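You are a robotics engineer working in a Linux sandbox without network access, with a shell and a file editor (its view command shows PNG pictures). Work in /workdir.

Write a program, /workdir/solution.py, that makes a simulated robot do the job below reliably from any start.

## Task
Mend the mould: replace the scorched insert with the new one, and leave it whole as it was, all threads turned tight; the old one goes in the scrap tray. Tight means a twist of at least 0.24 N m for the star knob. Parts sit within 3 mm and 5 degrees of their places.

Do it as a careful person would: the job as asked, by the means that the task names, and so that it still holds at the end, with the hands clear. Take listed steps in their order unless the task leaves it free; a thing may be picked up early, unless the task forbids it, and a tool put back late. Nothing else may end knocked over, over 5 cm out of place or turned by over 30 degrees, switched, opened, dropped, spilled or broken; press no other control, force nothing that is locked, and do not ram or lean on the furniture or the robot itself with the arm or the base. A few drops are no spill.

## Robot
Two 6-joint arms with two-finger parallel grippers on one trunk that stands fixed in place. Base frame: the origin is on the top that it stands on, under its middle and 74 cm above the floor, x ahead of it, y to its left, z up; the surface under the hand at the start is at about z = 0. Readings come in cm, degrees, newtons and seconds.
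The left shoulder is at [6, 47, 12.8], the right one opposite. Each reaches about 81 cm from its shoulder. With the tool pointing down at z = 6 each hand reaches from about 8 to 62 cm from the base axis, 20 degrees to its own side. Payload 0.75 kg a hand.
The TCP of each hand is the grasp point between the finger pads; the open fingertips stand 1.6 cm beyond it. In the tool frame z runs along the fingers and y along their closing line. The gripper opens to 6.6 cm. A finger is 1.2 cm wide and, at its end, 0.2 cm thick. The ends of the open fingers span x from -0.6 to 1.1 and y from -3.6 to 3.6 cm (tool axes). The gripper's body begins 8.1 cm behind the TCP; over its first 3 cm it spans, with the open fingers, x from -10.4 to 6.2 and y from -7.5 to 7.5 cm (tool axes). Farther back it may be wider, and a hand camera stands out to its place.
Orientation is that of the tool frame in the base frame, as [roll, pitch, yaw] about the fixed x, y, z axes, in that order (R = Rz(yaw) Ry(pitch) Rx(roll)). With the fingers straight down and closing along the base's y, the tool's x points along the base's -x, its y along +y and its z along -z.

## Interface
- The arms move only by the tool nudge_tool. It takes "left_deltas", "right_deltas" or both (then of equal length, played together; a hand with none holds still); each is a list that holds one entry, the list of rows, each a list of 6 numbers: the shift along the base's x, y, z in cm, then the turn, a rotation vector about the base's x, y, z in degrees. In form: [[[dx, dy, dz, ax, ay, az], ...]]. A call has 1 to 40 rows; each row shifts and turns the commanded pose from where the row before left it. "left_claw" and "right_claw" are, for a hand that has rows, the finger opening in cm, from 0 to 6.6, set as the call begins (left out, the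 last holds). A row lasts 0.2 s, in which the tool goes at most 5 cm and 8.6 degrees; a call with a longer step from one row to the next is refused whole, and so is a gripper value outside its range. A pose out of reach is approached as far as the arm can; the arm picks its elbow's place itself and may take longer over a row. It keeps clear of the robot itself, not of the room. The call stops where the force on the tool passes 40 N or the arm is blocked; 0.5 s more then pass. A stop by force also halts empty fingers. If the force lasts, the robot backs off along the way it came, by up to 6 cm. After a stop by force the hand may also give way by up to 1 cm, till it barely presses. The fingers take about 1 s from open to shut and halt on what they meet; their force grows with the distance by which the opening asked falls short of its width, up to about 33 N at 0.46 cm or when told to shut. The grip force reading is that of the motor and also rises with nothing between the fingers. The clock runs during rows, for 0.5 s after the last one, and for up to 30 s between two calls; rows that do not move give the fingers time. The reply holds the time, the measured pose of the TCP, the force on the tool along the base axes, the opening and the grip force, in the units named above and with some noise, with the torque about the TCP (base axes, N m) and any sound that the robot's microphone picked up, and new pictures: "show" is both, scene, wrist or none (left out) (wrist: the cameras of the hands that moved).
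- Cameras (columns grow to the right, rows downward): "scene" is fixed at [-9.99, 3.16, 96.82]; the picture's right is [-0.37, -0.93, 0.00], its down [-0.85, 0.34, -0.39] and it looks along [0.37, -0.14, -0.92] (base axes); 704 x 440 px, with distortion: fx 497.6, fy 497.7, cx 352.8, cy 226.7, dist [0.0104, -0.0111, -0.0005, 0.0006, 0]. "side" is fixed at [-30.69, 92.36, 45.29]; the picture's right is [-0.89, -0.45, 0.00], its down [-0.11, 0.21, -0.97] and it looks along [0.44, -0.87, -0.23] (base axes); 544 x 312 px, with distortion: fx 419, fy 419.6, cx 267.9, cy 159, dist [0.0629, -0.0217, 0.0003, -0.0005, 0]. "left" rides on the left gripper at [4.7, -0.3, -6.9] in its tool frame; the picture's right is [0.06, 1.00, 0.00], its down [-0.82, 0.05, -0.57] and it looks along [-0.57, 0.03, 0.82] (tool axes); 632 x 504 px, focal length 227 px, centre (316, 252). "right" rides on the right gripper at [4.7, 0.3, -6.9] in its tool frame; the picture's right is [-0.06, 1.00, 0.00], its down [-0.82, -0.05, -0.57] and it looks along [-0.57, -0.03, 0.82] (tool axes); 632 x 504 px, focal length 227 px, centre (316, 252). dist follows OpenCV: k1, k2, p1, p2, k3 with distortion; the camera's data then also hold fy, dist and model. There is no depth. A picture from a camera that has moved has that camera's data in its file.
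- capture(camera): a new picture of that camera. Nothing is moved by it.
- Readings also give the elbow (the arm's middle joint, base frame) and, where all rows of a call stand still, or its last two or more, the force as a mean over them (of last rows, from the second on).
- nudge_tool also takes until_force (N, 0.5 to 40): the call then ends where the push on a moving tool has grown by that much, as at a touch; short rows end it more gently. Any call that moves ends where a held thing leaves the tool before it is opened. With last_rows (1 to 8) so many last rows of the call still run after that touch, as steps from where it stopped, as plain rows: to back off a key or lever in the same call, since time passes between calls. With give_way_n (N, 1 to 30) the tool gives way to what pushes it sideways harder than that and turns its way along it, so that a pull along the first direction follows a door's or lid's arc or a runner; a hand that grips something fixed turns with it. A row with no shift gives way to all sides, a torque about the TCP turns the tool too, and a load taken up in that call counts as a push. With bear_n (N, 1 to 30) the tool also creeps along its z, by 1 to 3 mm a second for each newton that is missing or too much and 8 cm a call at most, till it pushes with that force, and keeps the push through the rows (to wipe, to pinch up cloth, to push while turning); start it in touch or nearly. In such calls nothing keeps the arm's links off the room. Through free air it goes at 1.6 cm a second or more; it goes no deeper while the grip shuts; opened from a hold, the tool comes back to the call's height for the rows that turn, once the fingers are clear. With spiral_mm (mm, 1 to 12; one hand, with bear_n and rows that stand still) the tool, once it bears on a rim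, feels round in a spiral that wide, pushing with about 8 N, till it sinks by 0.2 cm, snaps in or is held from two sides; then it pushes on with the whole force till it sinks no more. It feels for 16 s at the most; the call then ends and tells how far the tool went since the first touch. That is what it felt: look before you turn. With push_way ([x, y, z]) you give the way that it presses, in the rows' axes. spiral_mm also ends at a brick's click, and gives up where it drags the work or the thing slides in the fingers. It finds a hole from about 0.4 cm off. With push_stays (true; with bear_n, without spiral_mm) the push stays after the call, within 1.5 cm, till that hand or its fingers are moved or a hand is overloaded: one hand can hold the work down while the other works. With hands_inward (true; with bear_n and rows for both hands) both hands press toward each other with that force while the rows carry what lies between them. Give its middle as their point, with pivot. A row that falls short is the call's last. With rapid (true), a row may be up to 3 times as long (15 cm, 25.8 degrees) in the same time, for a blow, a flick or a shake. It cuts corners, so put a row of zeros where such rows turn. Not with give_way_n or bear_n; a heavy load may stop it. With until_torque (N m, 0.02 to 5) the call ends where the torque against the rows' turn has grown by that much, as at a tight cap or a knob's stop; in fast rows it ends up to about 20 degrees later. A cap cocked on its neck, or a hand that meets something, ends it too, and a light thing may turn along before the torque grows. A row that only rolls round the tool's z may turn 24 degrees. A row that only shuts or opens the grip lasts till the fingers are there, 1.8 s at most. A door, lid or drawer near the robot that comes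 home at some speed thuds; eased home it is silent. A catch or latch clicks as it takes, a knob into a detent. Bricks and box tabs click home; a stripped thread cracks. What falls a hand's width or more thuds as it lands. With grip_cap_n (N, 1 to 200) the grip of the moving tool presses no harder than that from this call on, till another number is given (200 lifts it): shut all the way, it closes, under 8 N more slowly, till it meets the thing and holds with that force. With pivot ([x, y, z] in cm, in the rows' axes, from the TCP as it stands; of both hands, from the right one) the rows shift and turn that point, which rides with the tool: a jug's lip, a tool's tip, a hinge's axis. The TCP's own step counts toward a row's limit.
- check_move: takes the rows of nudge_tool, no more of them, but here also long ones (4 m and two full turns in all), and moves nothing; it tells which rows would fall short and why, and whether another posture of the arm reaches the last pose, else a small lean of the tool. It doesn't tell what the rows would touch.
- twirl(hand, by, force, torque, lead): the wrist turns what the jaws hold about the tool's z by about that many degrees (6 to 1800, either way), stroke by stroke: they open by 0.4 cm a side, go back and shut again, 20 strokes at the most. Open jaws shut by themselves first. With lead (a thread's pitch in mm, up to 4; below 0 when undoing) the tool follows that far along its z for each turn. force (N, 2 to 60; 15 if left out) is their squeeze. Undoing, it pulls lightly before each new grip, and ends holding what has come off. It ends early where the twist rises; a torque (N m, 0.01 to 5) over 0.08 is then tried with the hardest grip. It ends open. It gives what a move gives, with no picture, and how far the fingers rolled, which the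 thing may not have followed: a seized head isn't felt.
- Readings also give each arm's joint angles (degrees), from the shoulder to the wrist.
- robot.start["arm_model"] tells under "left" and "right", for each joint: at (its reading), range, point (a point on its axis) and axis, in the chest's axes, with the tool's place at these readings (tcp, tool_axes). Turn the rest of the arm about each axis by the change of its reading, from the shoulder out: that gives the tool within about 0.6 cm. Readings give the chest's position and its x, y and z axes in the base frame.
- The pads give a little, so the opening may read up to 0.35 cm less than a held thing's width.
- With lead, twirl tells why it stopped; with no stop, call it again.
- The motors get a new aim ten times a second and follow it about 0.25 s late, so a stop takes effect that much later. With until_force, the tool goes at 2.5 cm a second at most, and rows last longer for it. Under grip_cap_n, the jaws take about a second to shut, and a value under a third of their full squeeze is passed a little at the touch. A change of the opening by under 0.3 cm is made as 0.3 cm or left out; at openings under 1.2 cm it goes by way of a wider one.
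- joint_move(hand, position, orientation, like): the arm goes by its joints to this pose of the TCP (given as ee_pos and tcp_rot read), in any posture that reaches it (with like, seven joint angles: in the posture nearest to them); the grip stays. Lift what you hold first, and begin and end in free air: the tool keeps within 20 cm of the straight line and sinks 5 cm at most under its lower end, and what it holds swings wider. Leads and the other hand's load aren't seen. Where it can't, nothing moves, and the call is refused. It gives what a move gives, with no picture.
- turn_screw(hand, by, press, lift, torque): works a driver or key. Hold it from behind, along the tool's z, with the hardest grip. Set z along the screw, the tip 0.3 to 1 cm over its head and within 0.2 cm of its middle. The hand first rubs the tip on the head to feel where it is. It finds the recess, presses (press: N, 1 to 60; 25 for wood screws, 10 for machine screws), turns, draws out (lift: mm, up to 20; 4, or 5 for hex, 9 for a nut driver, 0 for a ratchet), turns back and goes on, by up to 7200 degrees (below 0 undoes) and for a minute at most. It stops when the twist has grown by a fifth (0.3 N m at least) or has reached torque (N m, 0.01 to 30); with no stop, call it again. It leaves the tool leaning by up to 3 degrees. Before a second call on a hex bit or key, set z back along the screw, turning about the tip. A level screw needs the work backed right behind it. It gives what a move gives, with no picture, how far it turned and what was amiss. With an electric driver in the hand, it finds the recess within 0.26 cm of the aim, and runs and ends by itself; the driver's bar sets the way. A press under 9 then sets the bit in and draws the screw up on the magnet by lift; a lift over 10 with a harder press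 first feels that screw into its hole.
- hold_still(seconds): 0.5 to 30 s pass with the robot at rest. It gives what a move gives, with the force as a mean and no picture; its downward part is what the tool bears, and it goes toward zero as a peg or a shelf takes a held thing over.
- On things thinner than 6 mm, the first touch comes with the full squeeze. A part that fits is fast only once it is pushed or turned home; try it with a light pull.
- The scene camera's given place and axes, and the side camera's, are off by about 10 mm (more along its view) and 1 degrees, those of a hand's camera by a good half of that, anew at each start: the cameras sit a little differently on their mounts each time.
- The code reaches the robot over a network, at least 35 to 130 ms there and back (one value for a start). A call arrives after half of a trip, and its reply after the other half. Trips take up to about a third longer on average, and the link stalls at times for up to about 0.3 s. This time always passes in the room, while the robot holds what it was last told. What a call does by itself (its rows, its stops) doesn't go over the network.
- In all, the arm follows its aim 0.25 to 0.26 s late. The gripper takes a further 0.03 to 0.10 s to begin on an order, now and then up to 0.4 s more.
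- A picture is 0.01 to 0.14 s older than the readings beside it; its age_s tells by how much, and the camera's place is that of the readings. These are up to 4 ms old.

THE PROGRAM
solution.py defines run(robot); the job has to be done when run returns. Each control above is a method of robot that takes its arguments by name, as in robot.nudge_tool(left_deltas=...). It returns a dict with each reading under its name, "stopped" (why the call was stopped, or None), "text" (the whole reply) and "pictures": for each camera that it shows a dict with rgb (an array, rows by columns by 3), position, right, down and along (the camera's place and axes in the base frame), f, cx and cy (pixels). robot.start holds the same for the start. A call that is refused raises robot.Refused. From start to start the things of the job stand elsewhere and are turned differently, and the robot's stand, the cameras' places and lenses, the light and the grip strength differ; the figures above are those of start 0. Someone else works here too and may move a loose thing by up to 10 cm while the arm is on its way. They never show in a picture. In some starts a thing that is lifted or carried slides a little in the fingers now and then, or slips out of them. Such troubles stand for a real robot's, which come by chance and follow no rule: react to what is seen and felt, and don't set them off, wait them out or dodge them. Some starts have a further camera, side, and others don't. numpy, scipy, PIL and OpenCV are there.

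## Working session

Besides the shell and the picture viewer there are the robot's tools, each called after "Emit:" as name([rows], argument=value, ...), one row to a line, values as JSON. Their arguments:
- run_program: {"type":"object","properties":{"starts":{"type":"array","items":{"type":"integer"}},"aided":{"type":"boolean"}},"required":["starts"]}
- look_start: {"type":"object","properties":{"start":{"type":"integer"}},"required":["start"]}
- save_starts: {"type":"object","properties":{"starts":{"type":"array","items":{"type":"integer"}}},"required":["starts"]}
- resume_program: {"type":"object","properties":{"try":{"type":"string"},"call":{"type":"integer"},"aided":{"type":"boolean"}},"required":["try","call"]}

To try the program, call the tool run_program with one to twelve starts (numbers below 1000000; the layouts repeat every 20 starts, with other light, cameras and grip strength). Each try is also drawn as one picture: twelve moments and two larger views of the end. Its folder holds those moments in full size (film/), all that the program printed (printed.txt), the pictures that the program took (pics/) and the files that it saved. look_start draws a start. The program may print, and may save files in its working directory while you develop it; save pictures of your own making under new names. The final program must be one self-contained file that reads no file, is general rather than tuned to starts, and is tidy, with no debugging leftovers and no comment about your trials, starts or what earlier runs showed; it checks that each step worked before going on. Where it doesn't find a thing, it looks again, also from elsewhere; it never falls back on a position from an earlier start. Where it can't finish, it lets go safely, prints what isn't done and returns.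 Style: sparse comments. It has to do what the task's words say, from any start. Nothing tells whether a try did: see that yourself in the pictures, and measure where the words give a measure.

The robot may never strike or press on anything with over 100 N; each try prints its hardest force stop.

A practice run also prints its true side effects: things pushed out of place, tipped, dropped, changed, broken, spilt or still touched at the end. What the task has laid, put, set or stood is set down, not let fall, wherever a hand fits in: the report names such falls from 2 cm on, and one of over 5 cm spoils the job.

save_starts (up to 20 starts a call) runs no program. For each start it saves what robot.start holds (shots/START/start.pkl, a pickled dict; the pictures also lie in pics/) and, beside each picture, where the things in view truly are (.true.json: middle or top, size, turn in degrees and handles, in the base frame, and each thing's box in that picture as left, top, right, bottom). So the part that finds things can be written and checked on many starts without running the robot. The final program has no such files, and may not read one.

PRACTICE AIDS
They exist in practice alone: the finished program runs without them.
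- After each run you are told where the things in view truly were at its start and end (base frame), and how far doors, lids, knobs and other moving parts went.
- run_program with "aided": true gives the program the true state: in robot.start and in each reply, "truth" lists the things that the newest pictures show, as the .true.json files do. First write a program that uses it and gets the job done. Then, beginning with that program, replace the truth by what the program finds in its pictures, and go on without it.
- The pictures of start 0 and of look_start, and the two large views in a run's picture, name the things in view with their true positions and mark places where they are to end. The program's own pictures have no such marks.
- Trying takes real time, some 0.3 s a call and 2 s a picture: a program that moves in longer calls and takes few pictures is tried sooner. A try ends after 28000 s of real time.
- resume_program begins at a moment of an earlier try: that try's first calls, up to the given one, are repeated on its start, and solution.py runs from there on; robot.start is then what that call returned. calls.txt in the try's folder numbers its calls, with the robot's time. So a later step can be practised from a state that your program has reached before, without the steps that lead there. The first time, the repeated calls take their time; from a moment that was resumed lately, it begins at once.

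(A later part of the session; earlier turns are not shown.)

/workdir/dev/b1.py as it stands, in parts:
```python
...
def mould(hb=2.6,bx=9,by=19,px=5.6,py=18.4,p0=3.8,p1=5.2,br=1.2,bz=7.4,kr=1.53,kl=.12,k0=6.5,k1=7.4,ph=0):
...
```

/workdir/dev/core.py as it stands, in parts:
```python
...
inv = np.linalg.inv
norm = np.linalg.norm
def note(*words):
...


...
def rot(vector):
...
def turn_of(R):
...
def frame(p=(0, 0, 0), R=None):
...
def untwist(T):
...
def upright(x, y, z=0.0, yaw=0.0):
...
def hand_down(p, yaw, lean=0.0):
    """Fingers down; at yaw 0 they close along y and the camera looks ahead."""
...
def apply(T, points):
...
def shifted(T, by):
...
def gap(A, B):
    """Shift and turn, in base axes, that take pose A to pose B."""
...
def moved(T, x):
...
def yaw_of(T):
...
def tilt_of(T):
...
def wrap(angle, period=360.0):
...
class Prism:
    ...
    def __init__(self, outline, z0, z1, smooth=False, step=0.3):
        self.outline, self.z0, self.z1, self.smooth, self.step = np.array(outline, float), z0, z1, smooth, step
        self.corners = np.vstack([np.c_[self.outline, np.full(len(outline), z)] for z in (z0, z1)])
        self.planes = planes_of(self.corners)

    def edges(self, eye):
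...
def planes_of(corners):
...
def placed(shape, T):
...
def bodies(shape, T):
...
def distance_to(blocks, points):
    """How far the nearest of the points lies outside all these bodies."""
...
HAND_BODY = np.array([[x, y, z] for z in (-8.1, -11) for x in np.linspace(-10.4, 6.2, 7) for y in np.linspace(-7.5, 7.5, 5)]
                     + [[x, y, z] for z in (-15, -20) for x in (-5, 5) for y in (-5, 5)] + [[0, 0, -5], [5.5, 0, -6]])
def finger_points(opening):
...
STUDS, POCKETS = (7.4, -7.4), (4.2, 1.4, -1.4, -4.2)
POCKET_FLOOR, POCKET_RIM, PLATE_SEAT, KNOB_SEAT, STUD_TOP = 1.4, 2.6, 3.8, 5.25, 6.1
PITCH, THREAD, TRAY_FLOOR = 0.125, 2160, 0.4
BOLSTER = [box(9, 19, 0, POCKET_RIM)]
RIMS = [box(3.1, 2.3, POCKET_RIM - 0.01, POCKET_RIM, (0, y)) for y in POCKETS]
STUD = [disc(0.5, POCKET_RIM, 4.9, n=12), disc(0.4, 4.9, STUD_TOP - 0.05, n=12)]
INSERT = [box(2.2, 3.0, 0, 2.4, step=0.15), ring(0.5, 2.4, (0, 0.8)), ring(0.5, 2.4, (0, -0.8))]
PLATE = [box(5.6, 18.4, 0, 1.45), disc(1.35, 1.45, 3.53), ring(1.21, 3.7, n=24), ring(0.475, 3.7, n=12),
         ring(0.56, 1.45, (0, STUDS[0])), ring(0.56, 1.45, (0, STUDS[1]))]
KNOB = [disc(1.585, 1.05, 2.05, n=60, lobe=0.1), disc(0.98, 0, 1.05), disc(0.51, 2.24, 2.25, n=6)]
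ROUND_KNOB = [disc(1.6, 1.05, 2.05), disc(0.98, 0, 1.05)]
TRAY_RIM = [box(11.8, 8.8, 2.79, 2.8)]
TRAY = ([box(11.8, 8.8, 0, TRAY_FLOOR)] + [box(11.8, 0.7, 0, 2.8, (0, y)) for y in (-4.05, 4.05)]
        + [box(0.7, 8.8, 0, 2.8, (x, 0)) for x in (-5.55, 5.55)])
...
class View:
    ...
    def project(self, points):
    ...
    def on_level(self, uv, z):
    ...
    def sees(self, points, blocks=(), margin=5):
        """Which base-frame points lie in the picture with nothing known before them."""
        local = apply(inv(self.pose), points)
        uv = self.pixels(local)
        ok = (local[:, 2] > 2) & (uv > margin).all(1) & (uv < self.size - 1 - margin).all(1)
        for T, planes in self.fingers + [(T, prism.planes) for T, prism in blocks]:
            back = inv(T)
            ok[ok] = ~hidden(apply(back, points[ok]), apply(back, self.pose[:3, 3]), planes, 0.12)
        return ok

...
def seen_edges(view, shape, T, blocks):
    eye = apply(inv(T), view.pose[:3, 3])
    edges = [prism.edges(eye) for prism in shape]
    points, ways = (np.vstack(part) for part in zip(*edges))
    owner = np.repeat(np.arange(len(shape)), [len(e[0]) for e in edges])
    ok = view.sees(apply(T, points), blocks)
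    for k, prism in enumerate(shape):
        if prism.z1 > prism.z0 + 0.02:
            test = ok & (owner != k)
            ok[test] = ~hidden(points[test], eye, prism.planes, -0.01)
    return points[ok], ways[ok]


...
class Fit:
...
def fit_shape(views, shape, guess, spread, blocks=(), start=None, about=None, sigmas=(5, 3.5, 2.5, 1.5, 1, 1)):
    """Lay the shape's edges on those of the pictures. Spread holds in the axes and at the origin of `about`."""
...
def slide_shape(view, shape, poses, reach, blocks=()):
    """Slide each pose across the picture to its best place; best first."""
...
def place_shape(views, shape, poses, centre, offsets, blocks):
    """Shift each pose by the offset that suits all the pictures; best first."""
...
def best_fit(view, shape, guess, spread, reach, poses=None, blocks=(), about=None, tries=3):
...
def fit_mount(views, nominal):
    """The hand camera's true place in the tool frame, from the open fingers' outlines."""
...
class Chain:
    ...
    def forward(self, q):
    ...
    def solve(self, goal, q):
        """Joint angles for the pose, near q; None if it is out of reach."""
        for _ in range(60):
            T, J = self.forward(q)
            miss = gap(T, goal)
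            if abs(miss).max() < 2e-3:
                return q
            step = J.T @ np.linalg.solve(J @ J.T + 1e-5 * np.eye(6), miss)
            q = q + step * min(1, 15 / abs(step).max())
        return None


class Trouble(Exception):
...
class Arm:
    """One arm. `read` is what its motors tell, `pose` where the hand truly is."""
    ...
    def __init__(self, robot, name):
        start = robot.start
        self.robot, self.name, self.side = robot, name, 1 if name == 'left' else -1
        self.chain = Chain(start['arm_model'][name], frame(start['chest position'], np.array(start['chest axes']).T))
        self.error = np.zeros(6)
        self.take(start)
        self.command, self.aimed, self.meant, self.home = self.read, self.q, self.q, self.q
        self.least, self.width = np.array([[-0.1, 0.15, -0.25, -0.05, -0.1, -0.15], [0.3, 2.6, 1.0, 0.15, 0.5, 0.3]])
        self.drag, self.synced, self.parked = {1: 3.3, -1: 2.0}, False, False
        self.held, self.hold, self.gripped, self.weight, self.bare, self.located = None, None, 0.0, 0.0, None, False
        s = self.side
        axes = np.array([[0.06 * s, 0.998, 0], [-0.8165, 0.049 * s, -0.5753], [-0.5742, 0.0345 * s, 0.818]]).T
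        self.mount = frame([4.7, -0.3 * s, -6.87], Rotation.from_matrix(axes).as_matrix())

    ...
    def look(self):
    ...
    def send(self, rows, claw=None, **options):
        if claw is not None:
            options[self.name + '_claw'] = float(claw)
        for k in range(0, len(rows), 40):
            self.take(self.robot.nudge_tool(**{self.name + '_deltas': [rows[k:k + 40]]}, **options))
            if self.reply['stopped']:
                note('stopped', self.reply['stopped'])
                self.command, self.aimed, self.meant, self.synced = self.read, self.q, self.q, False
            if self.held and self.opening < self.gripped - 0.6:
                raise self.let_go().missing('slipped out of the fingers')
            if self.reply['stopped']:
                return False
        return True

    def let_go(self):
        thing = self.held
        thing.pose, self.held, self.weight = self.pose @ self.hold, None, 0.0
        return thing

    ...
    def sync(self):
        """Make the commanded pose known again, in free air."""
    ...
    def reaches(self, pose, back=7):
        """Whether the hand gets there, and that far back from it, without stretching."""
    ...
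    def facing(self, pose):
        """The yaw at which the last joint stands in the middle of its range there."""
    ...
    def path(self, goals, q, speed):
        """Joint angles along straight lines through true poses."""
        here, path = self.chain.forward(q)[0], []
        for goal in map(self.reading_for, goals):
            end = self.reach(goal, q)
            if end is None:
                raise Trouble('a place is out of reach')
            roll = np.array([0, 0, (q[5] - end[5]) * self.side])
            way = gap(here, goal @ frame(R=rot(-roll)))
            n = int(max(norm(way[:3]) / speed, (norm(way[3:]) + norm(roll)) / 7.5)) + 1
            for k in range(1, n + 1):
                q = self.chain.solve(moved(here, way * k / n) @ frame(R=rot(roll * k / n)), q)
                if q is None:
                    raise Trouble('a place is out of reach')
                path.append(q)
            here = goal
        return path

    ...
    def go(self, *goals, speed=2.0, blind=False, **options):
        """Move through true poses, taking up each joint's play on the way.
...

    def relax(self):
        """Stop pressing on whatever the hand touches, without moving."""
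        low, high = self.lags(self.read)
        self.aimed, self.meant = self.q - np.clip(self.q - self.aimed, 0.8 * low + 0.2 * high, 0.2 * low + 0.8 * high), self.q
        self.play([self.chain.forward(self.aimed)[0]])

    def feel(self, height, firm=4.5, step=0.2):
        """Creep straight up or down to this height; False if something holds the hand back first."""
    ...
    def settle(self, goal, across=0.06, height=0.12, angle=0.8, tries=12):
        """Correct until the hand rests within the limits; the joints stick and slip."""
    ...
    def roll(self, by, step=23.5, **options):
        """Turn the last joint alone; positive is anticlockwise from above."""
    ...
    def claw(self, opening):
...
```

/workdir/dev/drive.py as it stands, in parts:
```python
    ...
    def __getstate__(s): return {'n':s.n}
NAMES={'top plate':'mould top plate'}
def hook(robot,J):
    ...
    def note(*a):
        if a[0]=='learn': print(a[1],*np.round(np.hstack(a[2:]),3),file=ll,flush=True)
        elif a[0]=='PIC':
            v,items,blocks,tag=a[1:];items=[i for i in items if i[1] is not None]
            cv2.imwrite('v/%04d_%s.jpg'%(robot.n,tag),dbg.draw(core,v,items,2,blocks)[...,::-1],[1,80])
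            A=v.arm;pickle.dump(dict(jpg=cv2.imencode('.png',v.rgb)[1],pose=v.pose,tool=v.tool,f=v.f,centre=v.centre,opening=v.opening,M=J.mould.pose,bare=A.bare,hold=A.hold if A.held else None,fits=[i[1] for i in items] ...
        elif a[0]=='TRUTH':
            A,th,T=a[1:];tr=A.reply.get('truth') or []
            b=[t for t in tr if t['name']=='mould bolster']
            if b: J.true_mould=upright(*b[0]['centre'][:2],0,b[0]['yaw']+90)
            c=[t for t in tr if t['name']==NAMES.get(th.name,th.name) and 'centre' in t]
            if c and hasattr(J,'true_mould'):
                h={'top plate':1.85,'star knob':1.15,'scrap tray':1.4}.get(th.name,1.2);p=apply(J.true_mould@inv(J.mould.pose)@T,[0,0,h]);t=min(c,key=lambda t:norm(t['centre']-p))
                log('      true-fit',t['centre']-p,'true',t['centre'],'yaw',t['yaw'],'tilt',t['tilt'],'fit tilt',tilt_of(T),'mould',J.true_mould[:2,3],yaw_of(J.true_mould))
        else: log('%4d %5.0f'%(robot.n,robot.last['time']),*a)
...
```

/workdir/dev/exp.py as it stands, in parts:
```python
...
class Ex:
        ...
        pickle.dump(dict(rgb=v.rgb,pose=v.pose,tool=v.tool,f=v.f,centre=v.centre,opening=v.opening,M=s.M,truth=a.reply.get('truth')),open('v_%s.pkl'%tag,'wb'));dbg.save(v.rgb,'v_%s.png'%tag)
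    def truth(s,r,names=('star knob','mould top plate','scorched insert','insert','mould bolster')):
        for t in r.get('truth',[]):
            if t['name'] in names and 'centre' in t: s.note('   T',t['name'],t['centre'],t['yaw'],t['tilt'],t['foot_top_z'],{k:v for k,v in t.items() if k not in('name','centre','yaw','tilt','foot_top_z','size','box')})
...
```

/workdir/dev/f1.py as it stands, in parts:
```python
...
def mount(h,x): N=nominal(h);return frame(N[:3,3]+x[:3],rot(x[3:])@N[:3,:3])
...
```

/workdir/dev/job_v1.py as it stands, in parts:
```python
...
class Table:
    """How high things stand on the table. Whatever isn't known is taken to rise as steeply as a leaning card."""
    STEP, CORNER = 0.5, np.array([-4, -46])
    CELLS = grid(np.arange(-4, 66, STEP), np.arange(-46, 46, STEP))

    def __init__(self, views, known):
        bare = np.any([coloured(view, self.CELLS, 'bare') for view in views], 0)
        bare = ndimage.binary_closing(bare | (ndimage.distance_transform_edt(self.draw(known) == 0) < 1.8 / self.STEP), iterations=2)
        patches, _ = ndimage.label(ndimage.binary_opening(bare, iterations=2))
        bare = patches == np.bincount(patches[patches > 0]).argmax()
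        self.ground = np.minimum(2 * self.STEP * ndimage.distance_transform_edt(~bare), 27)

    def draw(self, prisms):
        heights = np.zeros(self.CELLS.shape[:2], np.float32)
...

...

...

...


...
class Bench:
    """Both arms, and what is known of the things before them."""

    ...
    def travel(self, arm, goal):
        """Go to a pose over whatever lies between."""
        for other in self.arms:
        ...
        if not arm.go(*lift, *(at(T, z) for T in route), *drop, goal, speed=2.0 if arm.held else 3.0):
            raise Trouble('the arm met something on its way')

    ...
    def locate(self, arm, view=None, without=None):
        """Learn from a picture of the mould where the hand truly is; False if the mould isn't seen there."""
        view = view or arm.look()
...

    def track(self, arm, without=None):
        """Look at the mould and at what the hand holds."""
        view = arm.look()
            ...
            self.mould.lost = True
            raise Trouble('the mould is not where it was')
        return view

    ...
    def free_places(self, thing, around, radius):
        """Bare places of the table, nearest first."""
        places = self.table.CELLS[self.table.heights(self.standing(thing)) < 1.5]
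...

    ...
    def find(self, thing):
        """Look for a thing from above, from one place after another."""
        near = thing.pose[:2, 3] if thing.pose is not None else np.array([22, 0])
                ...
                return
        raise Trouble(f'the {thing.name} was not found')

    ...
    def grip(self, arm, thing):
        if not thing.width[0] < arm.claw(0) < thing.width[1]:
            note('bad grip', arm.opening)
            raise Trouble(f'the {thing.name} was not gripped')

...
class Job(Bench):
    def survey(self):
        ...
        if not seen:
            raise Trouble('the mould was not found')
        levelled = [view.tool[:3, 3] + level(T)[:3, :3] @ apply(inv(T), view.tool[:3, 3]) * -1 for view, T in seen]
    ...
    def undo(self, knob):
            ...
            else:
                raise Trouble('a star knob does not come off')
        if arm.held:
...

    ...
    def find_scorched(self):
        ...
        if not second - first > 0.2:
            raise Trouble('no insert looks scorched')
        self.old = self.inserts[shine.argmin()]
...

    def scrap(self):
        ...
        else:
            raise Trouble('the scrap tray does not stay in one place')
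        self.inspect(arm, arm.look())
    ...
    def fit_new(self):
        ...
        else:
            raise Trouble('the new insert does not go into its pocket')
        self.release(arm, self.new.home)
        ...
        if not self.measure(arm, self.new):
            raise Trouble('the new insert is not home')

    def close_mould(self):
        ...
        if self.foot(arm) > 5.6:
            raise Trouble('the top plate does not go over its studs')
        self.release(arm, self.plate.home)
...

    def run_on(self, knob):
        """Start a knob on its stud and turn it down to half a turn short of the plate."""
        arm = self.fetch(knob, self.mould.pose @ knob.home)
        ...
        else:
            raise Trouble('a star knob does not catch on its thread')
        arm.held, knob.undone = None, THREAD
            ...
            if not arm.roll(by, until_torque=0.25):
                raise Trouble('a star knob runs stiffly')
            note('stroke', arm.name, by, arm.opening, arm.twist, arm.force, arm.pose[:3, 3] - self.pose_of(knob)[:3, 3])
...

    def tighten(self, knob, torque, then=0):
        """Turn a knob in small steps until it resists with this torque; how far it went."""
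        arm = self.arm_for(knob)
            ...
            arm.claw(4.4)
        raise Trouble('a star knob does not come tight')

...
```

```bash
cd /workdir; cat > dev/job.py <<'E'
from core import *
from scipy import ndimage

# ---------------------------------------------------------------- things

# Tests on brightness, redness and greenness, each less that of the bare table.
COLOURS = {
    'bare': lambda light, red, green: (red < 0.14) & (light > -0.8) & (light < 0.33),
    'metal': lambda light, red, green: (light > 0.12) & (red < 0.5),
    'brass': lambda light, red, green: (green > 0.42) & (green > 0.6 * red),
    'brown': lambda light, red, green: (light < -0.4) & (red > 0.45) & (green > 0.26 * red) & (green < 0.62 * red),
    'black': lambda light, red, green: (light < -0.35) & (red > 0.08) & (red < 0.6),
    'red': lambda light, red, green: (red > 0.7) & (green < 0.26 * red),
}


def coloured(view, points, colour, blocks=()):
    return COLOURS[colour](*np.moveaxis(view.tones(points, blocks) - view.arm.bare, -1, 0))


def grid(xs, ys, z=0.0):
    return np.stack(np.meshgrid(xs, ys, [z], indexing='ij'), -1)[:, :, 0]


def level(T, z=0.0):
    return upright(T[0, 3], T[1, 3], z, yaw_of(T))


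def turns(yaws, pitches, rolls):
    return [rot([0, 0, a]) @ rot([b, 0, 0]) @ rot([0, c, 0]) for a in yaws for b in pitches for c in rolls]


def all_round(width):
    return [(rot([0, 0, a])[:, 1], width) for a in range(0, 360, 30)]


class Thing:
    """A loose thing that stands on its own z = 0. While it sits on the mould, `seat` is its pose there."""
    period, weight = 180, 0.0

    def __init__(self, home=None):
        self.home, self.seat, self.pose, self.lost = home, home, None, False
        self.footprint = grid(*(np.linspace(-side / 2, side / 2, int(side / 1.4) + 2) for side in self.size[:2])).reshape(-1, 3)
        self.corners = np.vstack([prism.corners for prism in self.shape])
        self.points = np.vstack([self.footprint, self.footprint + [0, 0, self.size[2]]])

    @property
    def stands(self):
        return self.seat is None and not self.lost and tilt_of(self.pose) < 0.01 and self.pose[2, 3] == 0

    def missing(self, why):
        self.lost = True
        return Trouble(f'the {self.name} {why}')


class Mould(Thing):
    name, colour, shape, size = 'mould', 'metal', BOLSTER, (5.6, 18.4, KNOB_SEAT)


class Tray(Thing):
    name, colour, shape, size = 'scrap tray', 'red', TRAY_RIM, (11.8, 8.8, 2.8)


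class Part(Thing):
    """A thing to be gripped: squarely from above at the height `grip`, or by any of its `sides` at its `middle`.
    It may lie in any of its `attitudes`, which its `rough` shape doesn't tell from their `twins`."""
    twins, span, play = [np.eye(3)], 1.6, (0.5, 7)

    def square(self, hold):
        return (abs(hold[0, 3]) < self.play[0] and tilt_of(hold) > 180 - self.play[1]
                and -0.6 < hold[2, 3] - self.grip < 0.75 and abs(wrap(yaw_of(hold), self.period)) < 31)

    def resting(self, hold):
        """Its pose on the table, at the origin, with the hand leaning to stand it as upright as it can."""
        (x, y, z), period = (hold[:3, 2], 360) if abs(hold[1, 2]) < 0.7 else (hold[:3, 0], 90)
        T = hand_down([0, 0, 0], 0, np.clip(wrap(np.degrees(np.arctan2(x, -z)), period), -47, 33)) @ hold
        T = level(T) if tilt_of(T) < 6 else T
        return shifted(T, -np.r_[apply(T, [0, 0, self.middle])[:2], apply(T, self.corners)[:, 2].min()])


class Insert(Part):
    name, colour, shape, rough, size, grip, middle = 'new insert', 'brass', INSERT, INSERT[:1], (2.2, 3.0, 2.4), 2.95, 1.2
    sides = [(sign * np.eye(3)[k], width) for k, width in ((1, 3.0), (0, 2.2), (2, 2.4)) for sign in (1, -1)]
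    attitudes = turns(range(0, 180, 12), (0, 22, -22, 45, -45, 68, -68, 90), (0, 22, 45, 68))
    twins = turns([0], [0], (0, 90, 180, 270))


class Knob(Part):
    name, colour, shape, rough, size, grip, middle = 'star knob', 'black', KNOB, ROUND_KNOB, (3.0, 3.0, 2.1), 2.35, 1.5
    sides, period, play = all_round(3.1), 60, (0.15, 2.5)
    attitudes = turns([0], [0], (0, 180)) + turns(range(0, 360, 12), [0], (20, 40, 59, 75, 90, 110, 135, 160))
    twins = turns(range(0, 60, 12), [0], [0])
    undone, phase = 0, None


class Plate(Part):
    name, colour, shape, rough, size, grip, middle = 'top plate', 'metal', PLATE, PLATE, (5.6, 18.4, 1.45), 3.3, 2.6
    sides, weight, span = all_round(2.7), 3.8, 6
    attitudes = turns(range(0, 180, 8), (0, 9, -9, 18, -18), (0, 18, -18, 36, -36, 60, -60, 90, -90, 150, -150))


def search(view, thing, places, blocks=(), spread=(1, 1, 0.25, 0.7, 0.7, 8)):
    """The best fit of a thing that stands on the table where it last stood, or near one of these places."""
    if thing.pose is not None:
        fit = fit_shape([view], thing.shape, thing.pose, spread, blocks)
        if fit.match > 0.42 and fit.count > 50:
            return fit
    step = max(1.0, min(thing.size[:2]) / 2.3)
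    tops = places + [0, 0, thing.size[2]]
    tops = tops[coloured(view, tops, thing.colour, blocks)]
    _, first = np.unique(np.round(tops[:, :2] / step), axis=0, return_index=True)
    yaws = np.arange(0, thing.period, 8 if thing.size[1] > 5 else 12)
    poses = [upright(x, y, 0, yaw) for x, y, _ in tops[np.sort(first)[:30]] for yaw in yaws]
    eye, fits = view.pose[:3, 3], []
    starts = slide_shape(view, thing.shape, poses, step * view.f / norm(tops[0] - eye) + 3, blocks)[:8] if poses else []
    for T in starts + [thing.pose] * (thing.pose is not None):
        fit = fit_shape([view], thing.shape, shifted(T, (T[:3, 3] - eye) * T[2, 3] / (eye[2] - T[2, 3])), spread, blocks)
        face = apply(fit.pose, thing.footprint * 0.8 + [0, 0, thing.size[2]])
        if coloured(view, face, thing.colour, blocks).sum() > 0.25 * view.sees(face, blocks).sum():
            fits.append(fit)
    return max(fits, key=lambda fit: fit.match * np.sqrt(fit.count), default=Fit(None))


def search_lying(views, part, centre, blocks):
    """The best fit, in several pictures, of a part that lies anyhow near this point."""
    def refined(shape, poses):
        fits = [fit_shape(views, shape, T, [0.3] * 3 + [10] * 3, blocks, about=T @ middle) for T in poses]
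        return max(fits, key=lambda fit: (fit.match - 0.15) * fit.count)

    middle = frame([0, 0, part.middle])
    poses = [frame(centre, R) @ inv(middle) for R in part.attitudes]
    offsets = np.mgrid[-1:1:31j, -1:1:31j, -0.7:0.7:19j].reshape(3, -1).T * part.span
    for shrink, keep in ((1, 60), (0.3, 10)):
        poses = place_shape(views, part.rough, poses, centre, offsets * shrink, blocks)[:keep]
        centre = (poses[0] @ middle)[:3, 3]
    best = refined(part.rough, poses).pose
    return refined(part.shape, [best @ middle @ frame(R=R) @ inv(middle) for R in part.twins])


class Table:
    """How high things stand on the table. Whatever isn't known is taken to rise as steeply as a leaning card."""
    STEP, CORNER = 0.5, np.array([-4, -46])
    CELLS = grid(np.arange(-4, 66, STEP), np.arange(-46, 46, STEP))

    def __init__(self):
        self.bare = np.zeros(self.CELLS.shape[:2], bool)

    def add(self, views, known):
        self.bare |= ndimage.distance_transform_edt(self.draw(known) == 0) < 1.8 / self.STEP
        for view in views:
            self.bare |= coloured(view, self.CELLS, 'bare')
        bare = ndimage.binary_closing(np.pad(self.bare, 3, 'edge'), iterations=2)[3:-3, 3:-3]
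        patches, _ = ndimage.label(ndimage.binary_opening(bare, iterations=2))
        bare = patches == np.bincount(patches[patches > 0]).argmax()
        self.ground = np.minimum(2 * self.STEP * ndimage.distance_transform_edt(~bare), 27)

    def draw(self, known):
        heights = np.zeros(self.CELLS.shape[:2], np.float32)
        for corners in sorted((apply(T, prism.corners) for T, prism in known), key=lambda c: c[:, 2].max()):
            cells = np.round((corners[:, :2] - self.CORNER) / self.STEP).astype(np.int32)[:, ::-1]
            cv2.fillConvexPoly(heights, cv2.convexHull(np.ascontiguousarray(cells)), corners[:, 2].max())
        return heights

    def heights(self, known):
        return ndimage.maximum_filter(np.maximum(self.ground, self.draw(known)), 3)

    def at(self, values, points):
        cell = np.clip(np.round((points[..., :2] - self.CORNER) / self.STEP).astype(int), 0, np.array(values.shape) - 1)
        return values[cell[..., 0], cell[..., 1]]

    def clearance(self, heights, points):
        return (points[..., 2] - self.at(heights, points)).min(-1)


def trunk_clearance(points):
    return norm(points[..., :2], axis=-1).min(-1) - 4.0


class Grasp:
    """A pose of the hand round a part, and the tilt with which the part can then be set down."""

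    def __init__(self, pose, width, tilt, cost):
        self.pose, self.width, self.tilt, self.cost = pose, width, tilt, cost


def ways_to_grip(part, pose):
    for turn in range(0, 360, part.period):
        yield Grasp(pose @ hand_down([0, 0, part.grip], turn), part.sides[0][1], -1, -3 + 0.5 * (part.weight > 0 < turn))
    for axis, width in part.sides:
        across = pose[:3, :3] @ axis
        if abs(across[2]) < 0.6:
            down = across * across[2] - [0, 0, 1]
            down /= norm(down)
            for lean in (0, 12, -15, 24, -30, 35, -45):
                R = np.c_[np.cross(across, down), across, down] @ rot([0, lean, 0])
                for depth in (0.9, 1.4):
                    hand = frame(apply(pose, [0, 0, part.middle]) - depth * R[:, 2], R)
                    tilt = 135 if axis[2] else tilt_of(part.resting(inv(hand) @ pose))
                    yield Grasp(hand, width, tilt, max(tilt - 10, 0) / 25 + abs(lean) / 60 + depth / 2 + 2 * abs(across[2]))


# ---------------------------------------------------------------- seeing

class Scene:
    """Both arms, and what is known of the things before them."""

    def __init__(self, robot):
        self.arms = [Arm(robot, 'left'), Arm(robot, 'right')]
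        self.knobs = [Knob(upright(0, y, KNOB_SEAT)) for y in STUDS]
        self.plate = Plate(upright(0, 0, PLATE_SEAT))
        self.inserts = [Insert(upright(0, y, POCKET_FLOOR, 90)) for y in POCKETS]
        self.new, self.old, self.tray, self.mould = Insert(), None, Tray(), Mould()
        self.parts = self.knobs + [self.plate] + self.inserts + [self.new]
        self.table = None

    def holder(self, thing):
        return next((arm for arm in self.arms if arm.held is thing), None)

    def arms_at(self, pose):
        """The arms that reach this place, nearest first."""
        return sorted((arm for arm in self.arms if arm.distance(pose) < 56), key=lambda arm: arm.distance(pose))

    def pose_of(self, thing):
        return thing.pose if thing.seat is None else self.mould.pose @ thing.seat

    def mould_shape(self, without=None):
        shape = BOLSTER + [prism for y in STUDS for prism in placed(STUD, upright(0, y))]
        seated = [part for part in self.parts if part.seat is not None and not part.lost and part is not without]
        for part in seated:
            if self.plate not in seated or not isinstance(part, Insert):
                shape += placed(ROUND_KNOB if part in self.knobs else part.shape, part.seat)
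        return shape if self.plate in seated else shape + RIMS

    def loose(self, without=None):
        """The bodies of all that lies about."""
        things = [thing for thing in self.parts + [self.tray] if thing.seat is None and thing.pose is not None
                  and not thing.lost and thing is not without and not self.holder(thing)]
        return [body for thing in things for body in bodies(TRAY if thing is self.tray else thing.shape, thing.pose)]

    def known(self, without=None):
        return bodies(self.mould_shape(without), self.mould.pose) + self.loose(without)

    def in_hand(self, arm):
        return bodies(arm.held.shape, arm.pose @ arm.hold) if arm.held else []

    def travel(self, arm, goal):
        """Go to a pose over whatever lies between."""
        def at(T, z, turned=None):
            return frame([T[0, 3], T[1, 3], z], (T if turned is None else turned)[:3, :3])

        for other in self.arms:
            if other is not arm:
                self.park(other)
        arm.parked = False
        here, heights, outline = arm.pose, self.table.heights(self.known()), arm.outline()
        low = min(here[2, 3], goal[2, 3])
        middle = frame(np.maximum((here[:3, 3] + goal[:3, 3]) / 2, [20, -99, 0]))
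        routes = [[], [at(here, 0, goal)], [at(goal, 0, here)], [at(middle, 0, here), at(middle, 0, goal)]]
        options = []
        for k, route in enumerate(routes):
            try:
                path = arm.path([at(T, low) for T in [here] + route + [goal]], arm.q, 1.0)
            except Trouble:
                continue
            points = np.vstack([apply(at(moved(arm.chain.forward(q)[0], arm.error), low), outline) for q in path])
            z = low + max(0, 1.2 - self.table.clearance(heights, points))
            options.append((z + 0.5 * k + 20 * max(0, 1 - trunk_clearance(points)), z, route))
        if not options:
            raise Trouble('a place is out of reach')
        _, z, route = min(options, key=lambda option: option[0])
        note('travel', arm.name, here[:3, 3], goal[:3, 3], 'yaw', yaw_of(goal), 'z', z, len(route), np.array([o[0] for o in options]))
        lift = [at(here, z)] * bool(here[2, 3] < z - 0.1)
        drop = [at(goal, z)] * bool(goal[2, 3] < z - 0.1)
        if not arm.go(*lift, *(at(T, z) for T in route), *drop, goal, speed=2.0 if arm.held else 3.0):
            raise Trouble('the arm met something on its way')

    def park(self, arm):
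        if not arm.parked:
            arm.parked = True
            self.travel(arm, arm.rest)
            arm.parked = True
            arm.sync()

    def locate(self, arm, view, without=None, sure=True):
        """Learn from a picture of the mould where the hand truly is; False if the mould isn't seen there."""
        shape, guess, about = self.mould_shape(without), self.mould.pose, frame(arm.pose[:3, 3])
        blocks = self.in_hand(arm) + self.loose() + (bodies(without.shape, guess @ without.home) if without else [])
        fit = best_fit(view, shape, guess, [0.2] * 3 + [0.6] * 3, 12, None, blocks, about, 1) if arm.located else Fit(None)
        if fit.match < 0.3 and sure:
            poses = [guess @ upright(0, 0, 0, yaw) for yaw in range(-9, 10, 3)]
            fit = max(fit, best_fit(view, shape, guess, [1, 1, 1, 4, 4, 4], 58, poses, blocks, about, 4), key=lambda f: f.score)
        error = gap(arm.read, guess @ inv(fit.pose) @ arm.pose) if fit.count else arm.error
        note('locate' if sure else 'glimpse', arm.name, error, 'change', error - arm.error, fit.match, fit.count)
        note('PIC', view, [(shape, fit.pose)], blocks, 'locate')
        if fit.match < 0.27 or fit.count < (40 if sure else 200):
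            return False
        if arm.located and (norm((error - arm.error)[:2]) > 0.9 or abs((error - arm.error)[5]) > 2.5):
            self.mould.pose = level(fit.pose)
            error = gap(arm.read, self.mould.pose @ inv(fit.pose) @ arm.pose)
        arm.error, arm.located = error, True
        view.place(arm.pose, arm.mount)
        return True

    def track(self, arm, without=None):
        """Look at the mould and at what the hand holds."""
        view = arm.look()
        if arm.held:
            self.inspect(arm, view)
        if not self.locate(arm, view, without):
            raise self.mould.missing('is not where it was')
        return view

    def inspect(self, arm, view):
        """Measure how the part sits between the fingers."""
        part, tool = arm.held, view.tool
        spins = range(0, 60, 15) if part in self.knobs else [0]
        poses = [tool @ frame(R=rot([0, tilt, 0])) @ arm.hold @ upright(0, 0, 0, spin) for tilt in (-12, 0, 12) for spin in spins]
        spread = [0.15, 0.05, 0.2, 0.7, 2.5, 30 if part in self.knobs and tilt_of(arm.hold) > 170 else 1]
        fit = best_fit(view, part.shape, tool @ arm.hold, spread, 25, poses, about=tool)
        hold = inv(tool) @ fit.pose
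        note('inspect', arm.name, part.name, hold[:3, 3], turn_of(hold[:3, :3] @ rot([0, 180, 0])), fit.match, fit.count)
        note('PIC', view, [(part.shape, fit.pose)], (), 'inspect')
        note('TRUTH', arm, part, fit.pose)
        if fit.match > 0.2:
            arm.hold = hold

    def free_places(self, thing, around, radius):
        """Bare places of the table, nearest first."""
        places = self.table.CELLS[self.table.heights(self.known(thing)) < 1.5]
        distance = norm(places[:, :2] - around, axis=1)
        return places[np.argsort(distance)[:(distance < radius).sum()]]

    def sight(self, arm, thing, radius=13):
        """Look again at a loose thing; how far it is from where it was thought to be."""
        view, before, blocks = arm.look(), thing.pose, self.in_hand(arm) + self.known(thing)
        if thing.stands:
            fit = search(view, thing, self.free_places(thing, before[:2, 3], radius), blocks)
        else:
            about = before @ frame([0, 0, thing.middle])
            fit = best_fit(view, thing.shape, before, [0.3] * 3 + [2] * 3, 15, None, blocks, about)
        note('sight', arm.name, thing.name, fit.pose is not None and untwist(fit.pose), fit.match, fit.count)
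        note('PIC', view, [(thing.shape, fit.pose)], blocks, 'sight')
        if fit.match < 0.25:
            raise thing.missing('is not where it was')
        note('TRUTH', arm, thing, fit.pose)
        if thing.stands:
            thing.pose = upright(*fit.pose[:2, 3], 0, yaw_of(before) + wrap(yaw_of(fit.pose) - yaw_of(before), thing.period))
            if norm(fit.pose[:2, 3] - arm.pose[:2, 3]) < 5 and arm.pose[2, 3] < 7:
                arm.error[2] -= 0.5 * fit.pose[2, 3]
        else:
            thing.pose = fit.pose
        change = gap(before, thing.pose)
        return norm(change[:3]) + norm(change[3:]) / 25

    def look_from(self, arm, pose):
        """A picture from this pose, or from as far above it as there is room; None if there is none."""
        points = apply(pose, arm.outline())
        pose = shifted(pose, [0, 0, max(0, 2 - self.table.clearance(self.table.heights(self.known()), points))])
        if trunk_clearance(points) < 1 or not arm.reaches(pose, 0):
            return None
        self.travel(arm, pose)
        view = arm.look()
        if not self.mould.lost:
            self.locate(arm, view, sure=False)
        return view

    def patches(self, views, part):
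        """Points at which there is more of the part's colour than the known things account for; best first."""
        known = self.known(part)
        alike = [body for other in self.parts if type(other) is type(part) and other is not part and not other.lost
                 for body in bodies(other.shape, self.pose_of(other))]
        points = self.table.CELLS + self.table.draw(known)[..., None] * [0, 0, 1] + [0, 0, 1.1]
        flat, votes = points.reshape(-1, 3), 0
        for view in views:
            behind = view.on_level(view.project(flat), 0)
            telling = (view.sees(flat, known) & view.sees(behind, alike)).reshape(points.shape[:2])
            votes = votes + telling * (2.0 * coloured(view, points, part.colour) - 1)
        votes = ndimage.gaussian_filter(votes * (self.table.ground < 8), 1.2)
        peaks = (votes == ndimage.maximum_filter(votes, 7)) & (votes > 0.3)
        note('patches', part.name, points[peaks][np.argsort(-votes[peaks])][:4].ravel(), np.sort(votes[peaks])[::-1][:4])
        return list(points[peaks][np.argsort(-votes[peaks])])

    def examine(self, part, centre):
        """Look at a point from three sides; whether the part lies there."""
        arm, views = min(self.arms, key=lambda arm: arm.distance(frame(centre))), []
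        for choice in ((-120, -90, -60), (0, 20, -20), (120, 90, 60)):
            for turn in choice:
                view = self.look_from(arm, hand_down(centre, arm.facing(frame(centre)) + turn) @ frame([4, 0, -6 - part.span]))
                if view:
                    views.append(view)
                    break
        if not views:
            return False
        fit = search_lying(views, part, centre, self.known(part))
        note('examine', part.name, centre, untwist(fit.pose), tilt_of(fit.pose), fit.match, fit.count)
        note('VIEWS', views, part, centre, fit.pose)
        note('TRUTH', arm, part, fit.pose)
        if fit.match < 0.3 or fit.count < 60:
            return False
        self.place(part, fit.pose)
        self.table.add(views, self.known())
        return True

    def place(self, thing, pose):
        """Note where a thing has been found: home, on the table or lying anyhow."""
        last = pose if thing.pose is None else self.pose_of(thing)
        pose = max((pose @ upright(0, 0, 0, turn) for turn in range(0, 360, thing.period)), key=lambda T: T[:3, 1] @ last[:3, 1])
        thing.pose, thing.seat, thing.lost = pose, None, False
        if tilt_of(pose) < 6 and pose[2, 3] < 0.25 or not isinstance(thing, Part):
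            thing.pose = level(pose)
        elif thing.home is not None:
            miss = untwist(inv(self.mould.pose @ thing.home) @ pose)
            if norm(miss[:2]) < 0.3 and tilt_of(pose) < 6:
                if thing in self.knobs and miss[2] < 1.1:
                    thing.undone = 0 if miss[2] < 0.25 else THREAD
                    thing.seat = shifted(thing.home, [0, 0, max(miss[2], 0)])
                elif miss[2] < 0.3 and abs(wrap(miss[5], 180)) < 4:
                    thing.seat = thing.home

    def find(self, thing):
        """Look for a thing from above, from one place after another."""
        near = np.array([22, 0, 0]) if thing.pose is None else self.pose_of(thing)[:3, 3]
        arms = [arm for arm in self.arms if arm.held] or self.arms
        stands = [(arm, np.array([x, y * arm.side, 28])) for arm in arms for x in (12, 21, 30) for y in (8, 22, 36)]
        stands.sort(key=lambda stand: norm(near[:2] - stand[1][:2] - [6, 0]))
        nearest = min(arms, key=lambda arm: arm.distance(frame(near)))
        first = [(nearest, np.array([near[0] - 4, near[1] + y * nearest.side, 19])) for y in (6, -2)]
        views, tried = [], []
        self.mould.shape = self.mould_shape()
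        for k, (arm, point) in enumerate(first + stands[:12]):
            view = self.look_from(arm, hand_down(point, 0))
            views += [view] * bool(view)
            if not views or k == 0:
                continue
            self.table.add(views[-2:], self.known())
            centres = []
            if thing.size[1] > 5:
                fit = search(views[-1], thing, self.free_places(thing, near[:2], 25) if thing is not self.mould else
                             grid(np.arange(8, 44), np.arange(-20, 21)).reshape(-1, 3), self.in_hand(arm))
                note('find', thing.name, fit.match, fit.count)
                note('PIC', views[-1], [(thing.shape, fit.pose)], (), 'find')
                if fit.match > 0.35 and thing is not self.plate:
                    return self.place(thing, fit.pose)
                centres = [apply(fit.pose, [0, 0, thing.size[2]])] if fit.match > 0.35 else []
            else:
                centres = self.patches(views, thing)[:2]
                note('VIEWS', views, thing, near, None)
            if isinstance(thing, Part):
                under = self.table.at(ndimage.maximum_filter(self.table.draw(self.known()), 5), near)
                for centre in centres + [np.r_[near[:2], under + thing.middle]]:
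                    if all(norm(centre - other) > 1.5 for other in tried):
                        tried.append(centre)
                        if self.examine(thing, centre):
                            return
        raise Trouble(f'the {thing.name} was not found')

    def check_home(self, arm, part):
        """Look whether a part sits in its place on the mould."""
        view = self.track(arm, without=part)
        home, blocks = self.mould.pose @ part.home, bodies(BOLSTER, self.mould.pose)
        shape = ROUND_KNOB if part in self.knobs else part.shape
        fits = [fit_shape([view], shape, shifted(home, [0, 0, z]), [0.1, 0.1, 0.4, 2, 2, 2], blocks) for z in (0, 1)]
        fit = max(fits, key=lambda fit: fit.score)
        miss = gap(home, fit.pose)
        note('measure', part.name, miss, fit.match, fit.count, np.array([f.match for f in fits]))
        note('PIC', view, [(shape, fit.pose)], (), 'measure')
        note('TRUTH', arm, part, fit.pose)
        if fit.match < 0.25 or norm(miss[:2]) > 0.25 or miss[2] > 0.25 or norm(miss[3:]) > 4:
            raise part.missing('is not home')


# ---------------------------------------------------------------- handling

class Bench(Scene):

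    def grasp_for(self, arm, part, pose, worst=180):
        """The best grasp of the part at that pose, of those that set it down tilted by `worst` at most (-1: square)."""
        known, options = [body for body in self.known(part) + bodies(part.shape, pose) if body[1].solid], []

        def room(points):
            return min(distance_to(known, points), self.table.clearance(self.table.ground, points), trunk_clearance(points))

        for grasp in ways_to_grip(part, pose):
            if grasp.tilt <= worst and tilt_of(grasp.pose) > 128:
                fingers, body = finger_points(grasp.width + 1.2), np.vstack([HAND_BODY, HAND_BODY - [0, 0, 7]])
                free = min(room(apply(grasp.pose, fingers)), room(apply(grasp.pose, body)) - 0.7)
                grasp.cost += 4 * max(0.2 - free, 0) - min(free, 0.5) + abs(wrap(yaw_of(grasp.pose) + 20 * arm.side)) / 400
                options += [grasp] * bool(free > (-0.3 if worst == 180 else 0.1))
        return next((grasp for grasp in sorted(options, key=lambda grasp: grasp.cost) if arm.reaches(grasp.pose)), None)

    def spot_for(self, arm, part, hold, here, takers, keep_free=()):
        """A roomy place near here where the hand can set the part down and a taker can go on with it, or None."""
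        heights, rest = self.table.heights(self.known(part)), part.resting(hold)
        room = self.table.STEP * ndimage.distance_transform_edt(heights + self.table.draw(keep_free) == 0)
        hand = np.vstack([finger_points(4.4)[::2], HAND_BODY])
        places, options = self.table.CELLS[::3, ::3].reshape(-1, 3), []
        near = [norm(places[:, :2] - other.chain.points[1, :2], axis=1) < 54 for other in [arm] + takers]
        places = places[near[0] & np.any(near[1:], 0) & (norm(places, axis=1) > 11)]
        for yaw in range(0, 360, 30):
            T = upright(0, 0, 0, yaw) @ rest
            turn = abs(wrap(yaw_of(T @ inv(hold)) - yaw_of(here)))
            least = self.table.at(room, places[:, None] + apply(T, part.points)).min(1)
            points = places[:, None] + apply(T @ inv(hold), hand)
            ok = (least > 1.2) & (self.table.clearance(heights, points) > 0) & (trunk_clearance(points) > 1)
            wanted = 4 if tilt_of(rest) < 6 else 7
            cost = norm(places[:, :2] - here[:2, 3], axis=1) - 2.5 * np.minimum(least, wanted) + 8 * np.maximum(2.2 - least, 0)
            options += [(c + turn / (20 if part.weight else 60), shifted(T, p)) for c, p in zip(cost[ok], places[ok])]
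        for _, spot in sorted(options, key=lambda option: option[0])[:400]:
            after, worst = (level(spot), -1) if tilt_of(spot) < 30 else (spot, max(25, tilt_of(spot) - 65))
            if arm.reaches(spot @ inv(hold)) and any(self.grasp_for(taker, part, after, worst) for taker in takers):
                return spot
        return None

    def close_in(self, arm, part, yaw):
        """Bring the open fingers round a part on the mould."""
        def grasp(rise):
            return hand_down(self.pose_of(part)[:3, 3] + [0, 0, part.grip + rise], yaw_of(self.mould.pose) + yaw)

        arm.claw(6.6)
        self.travel(arm, grasp(6.5))
        arm.sync()
        self.track(arm)
        arm.go(grasp(2.8))
        self.track(arm)
        arm.settle(grasp(2.8), 0.3, 0.4, 2)
        arm.go(grasp(0.3), claw=4.4)
        self.track(arm)
        arm.settle(grasp(0), 0.09, 0.13)

    def reach_for(self, arm, part, grasp):
        """Bring the open fingers round a loose part, looking again at each stage; False if it has been moved."""
        def goal(back):
            return part.pose @ relation @ frame([0, 0, -back])

        relation = inv(part.pose) @ grasp.pose
        arm.claw(6.6)
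        self.travel(arm, goal(7))
        arm.sync()
        if self.sight(arm, part) > 2.5:
            return False
        arm.settle(goal(7), 0.5, 0.8, 3)
        arm.go(goal(3), claw=grasp.width + 2)
        if self.sight(arm, part) > 1.2:
            return False
        arm.settle(goal(3), 0.25, 0.4, 2)
        arm.go(goal(0.3), claw=grasp.width + 1.2)
        if self.sight(arm, part) > 0.7:
            arm.go(arm.pose @ frame([0, 0, -3]))
            return False
        arm.settle(goal(0), 0.08, 0.13)
        return True

    def grip(self, arm, part, width):
        arm.gripped = arm.claw(0)
        if abs(arm.gripped - width) > 0.4:
            note('bad grip', arm.opening)
            raise part.missing('was not gripped')

    def take(self, arm, part):
        """From here on the gripped part moves with the hand."""
        hold = inv(arm.pose) @ self.pose_of(part)
        arm.held, arm.weight = part, part.weight
        arm.hold = shifted(hold, apply(hold, [0, 0, part.middle]) * [0, -1, 0])
        part.pose, part.seat = self.pose_of(part), None

    def lift(self, arm):
        """Raise the held part clear of what it rests on or in."""
        points = apply(arm.pose @ arm.hold, arm.held.points)
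        rise, low = 0.3 - self.table.clearance(self.table.draw(self.known()), points), arm.pose[2, 3]
        if self.foot(arm) < 0.5 or rise < 0:
            arm.go(shifted(arm.pose, [0, 0, 1.5]))
        elif not arm.feel(low + rise, firm=8, step=0.3):
            arm.feel(low - 0.5)
            raise self.release(arm).missing('sticks')

    def pick(self, part, takers):
        """Pick a part up, with one of these hands if that can be."""
        if part.seat is None:
            for _ in range(4):
                options = [(arm, self.grasp_for(arm, part, part.pose)) for arm in self.arms if arm.distance(part.pose) < 70]
                options = [(arm, grasp) for arm, grasp in options if grasp]
                if not options:
                    raise part.missing('is out of reach')
                arm, grasp = min(options, key=lambda o: o[1].cost + 2 * (o[0] not in takers) + o[0].distance(part.pose) / 30)
                note('grasp', arm.name, part.name, untwist(grasp.pose)[:3], yaw_of(grasp.pose), 180 - tilt_of(grasp.pose), grasp.width, grasp.tilt, grasp.cost)
                if self.reach_for(arm, part, grasp):
                    break
            else:
                raise Trouble(f'the {part.name} does not stay in one place')
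            self.grip(arm, part, grasp.width)
        else:
            givers = self.arms_at(self.pose_of(part))
            arm = next((arm for arm in takers if arm in givers), givers[0])
            self.close_in(arm, part, 0 if part is self.plate else -90 * arm.side)
            self.grip(arm, part, part.sides[0][1])
        self.take(arm, part)
        self.lift(arm)
        self.inspect(arm, arm.look())
        return arm

    def release(self, arm, seat=None):
        part = arm.let_go()
        part.seat = seat
        arm.relax()
        arm.claw(arm.gripped + 1.3)
        arm.go(arm.pose @ frame([0, 0, -3]))
        return part

    def foot(self, arm):
        """Height of the held part's lowest point."""
        return apply(arm.pose @ arm.hold, arm.held.corners)[:, 2].min()

    def lower(self, arm, floor, step=0.2):
        """Set the held part down by feel; whether it came to rest on that level."""
        arm.feel(arm.pose[2, 3] - self.foot(arm) + floor - 0.8, step=step)
        if self.foot(arm) > floor + 0.35:
            self.inspect(arm, arm.look())
        note('lower', arm.held.name, self.foot(arm), floor)
        return self.foot(arm) < floor + 0.35

    def put(self, arm, takers, keep_free=()):
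        """Set the held part on the table, as upright as the hand can."""
        part = arm.held
        choices = [(takers, keep_free), (takers, ()), ([arm], ())]
        spots = (self.spot_for(arm, part, arm.hold, arm.pose, *choice) for choice in choices)
        spot = next((spot for spot in spots if spot is not None), None)
        if spot is None:
            raise Trouble(f'there is no room for the {part.name}')
        note('put', arm.name, part.name, untwist(spot), tilt_of(spot))
        hand, square = spot @ inv(arm.hold), tilt_of(spot) < 6 and tilt_of(arm.hold) > 160
        self.travel(arm, shifted(hand, [0, 0, 1.5]))
        self.inspect(arm, arm.look())
        hand = spot @ inv(arm.hold) if square else hand
        arm.settle(shifted(hand, [0, 0, 0.7]), 0.5, 0.3, 1.5)
        if not self.lower(arm, 0) and self.foot(arm) > 1.2:
            self.table.ground = np.maximum(self.table.ground, self.table.draw(bodies(part.shape, spot)))
            raise Trouble('something lies in the way')
        self.release(arm)
        if square:
            part.pose = level(part.pose)
            self.sight(arm, part, 3)
        else:
            part.lost = True
            self.withdraw(arm)
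            if not self.examine(part, apply(part.pose, [0, 0, part.middle])):
                self.find(part)

    def withdraw(self, arm):
        """Take the empty hand up and away from whatever it is at."""
        if 1 < arm.opening < 4:
            arm.relax()
            arm.claw(arm.opening + 1.3)
        if arm.pose[2, 3] < 13:
            arm.shift(-2 * arm.pose[:3, 2], [0, 0, max(0, 11 - arm.pose[2, 3])])
        arm.claw(6.6)
        arm.sync()

    def fetch(self, part, takers):
        """Get a part squarely into one of these hands, by way of the table if need be."""
        for _ in range(6):
            arm = self.holder(part) or self.pick(part, takers)
            if arm in takers and (part is self.old or part.square(arm.hold)):
                return arm
            self.put(arm, takers)
        raise Trouble(f'the {part.name} cannot be gripped squarely')

    def set_aside(self, part, takers, keep_free=()):
        """See that a part stands on the table where one of these hands can take it again."""
        for _ in range(6):
            self.put(self.holder(part) or self.pick(part, takers), takers, keep_free)
            if self.stands_ready(part, takers):
                return
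        raise Trouble(f'the {part.name} cannot be stood up')

    def stands_ready(self, part, takers):
        return not self.holder(part) and part.stands and any(self.grasp_for(arm, part, part.pose, -1) for arm in takers)

    def recover(self):
        """Free the hands, and find whatever has gone missing."""
        for arm in self.arms:
            if arm.held:
                self.lift(arm)
            elif not arm.parked:
                self.withdraw(arm)
        if self.table:
            if self.mould.lost:
                self.find(self.mould)
            for arm in self.arms:
                if arm.held:
                    self.put(arm, [arm])
            for thing in self.parts + [self.tray]:
                if thing.lost:
                    self.find(thing)


# ---------------------------------------------------------------- the job

class Job(Bench):

    def calibrate(self, arm):
        """Find how the hand's camera sits, and the colour it gives the table."""
        arm.sync()
        arm.go(hand_down([22, 33 * arm.side, 22], 0), hand_down([14, 28 * arm.side, 12], -40 * arm.side))
        views = []
        for opening in (5.2, 6.6):
            arm.claw(opening)
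            views.insert(0, arm.look())
        arm.mount, match = fit_mount(views, arm.mount)
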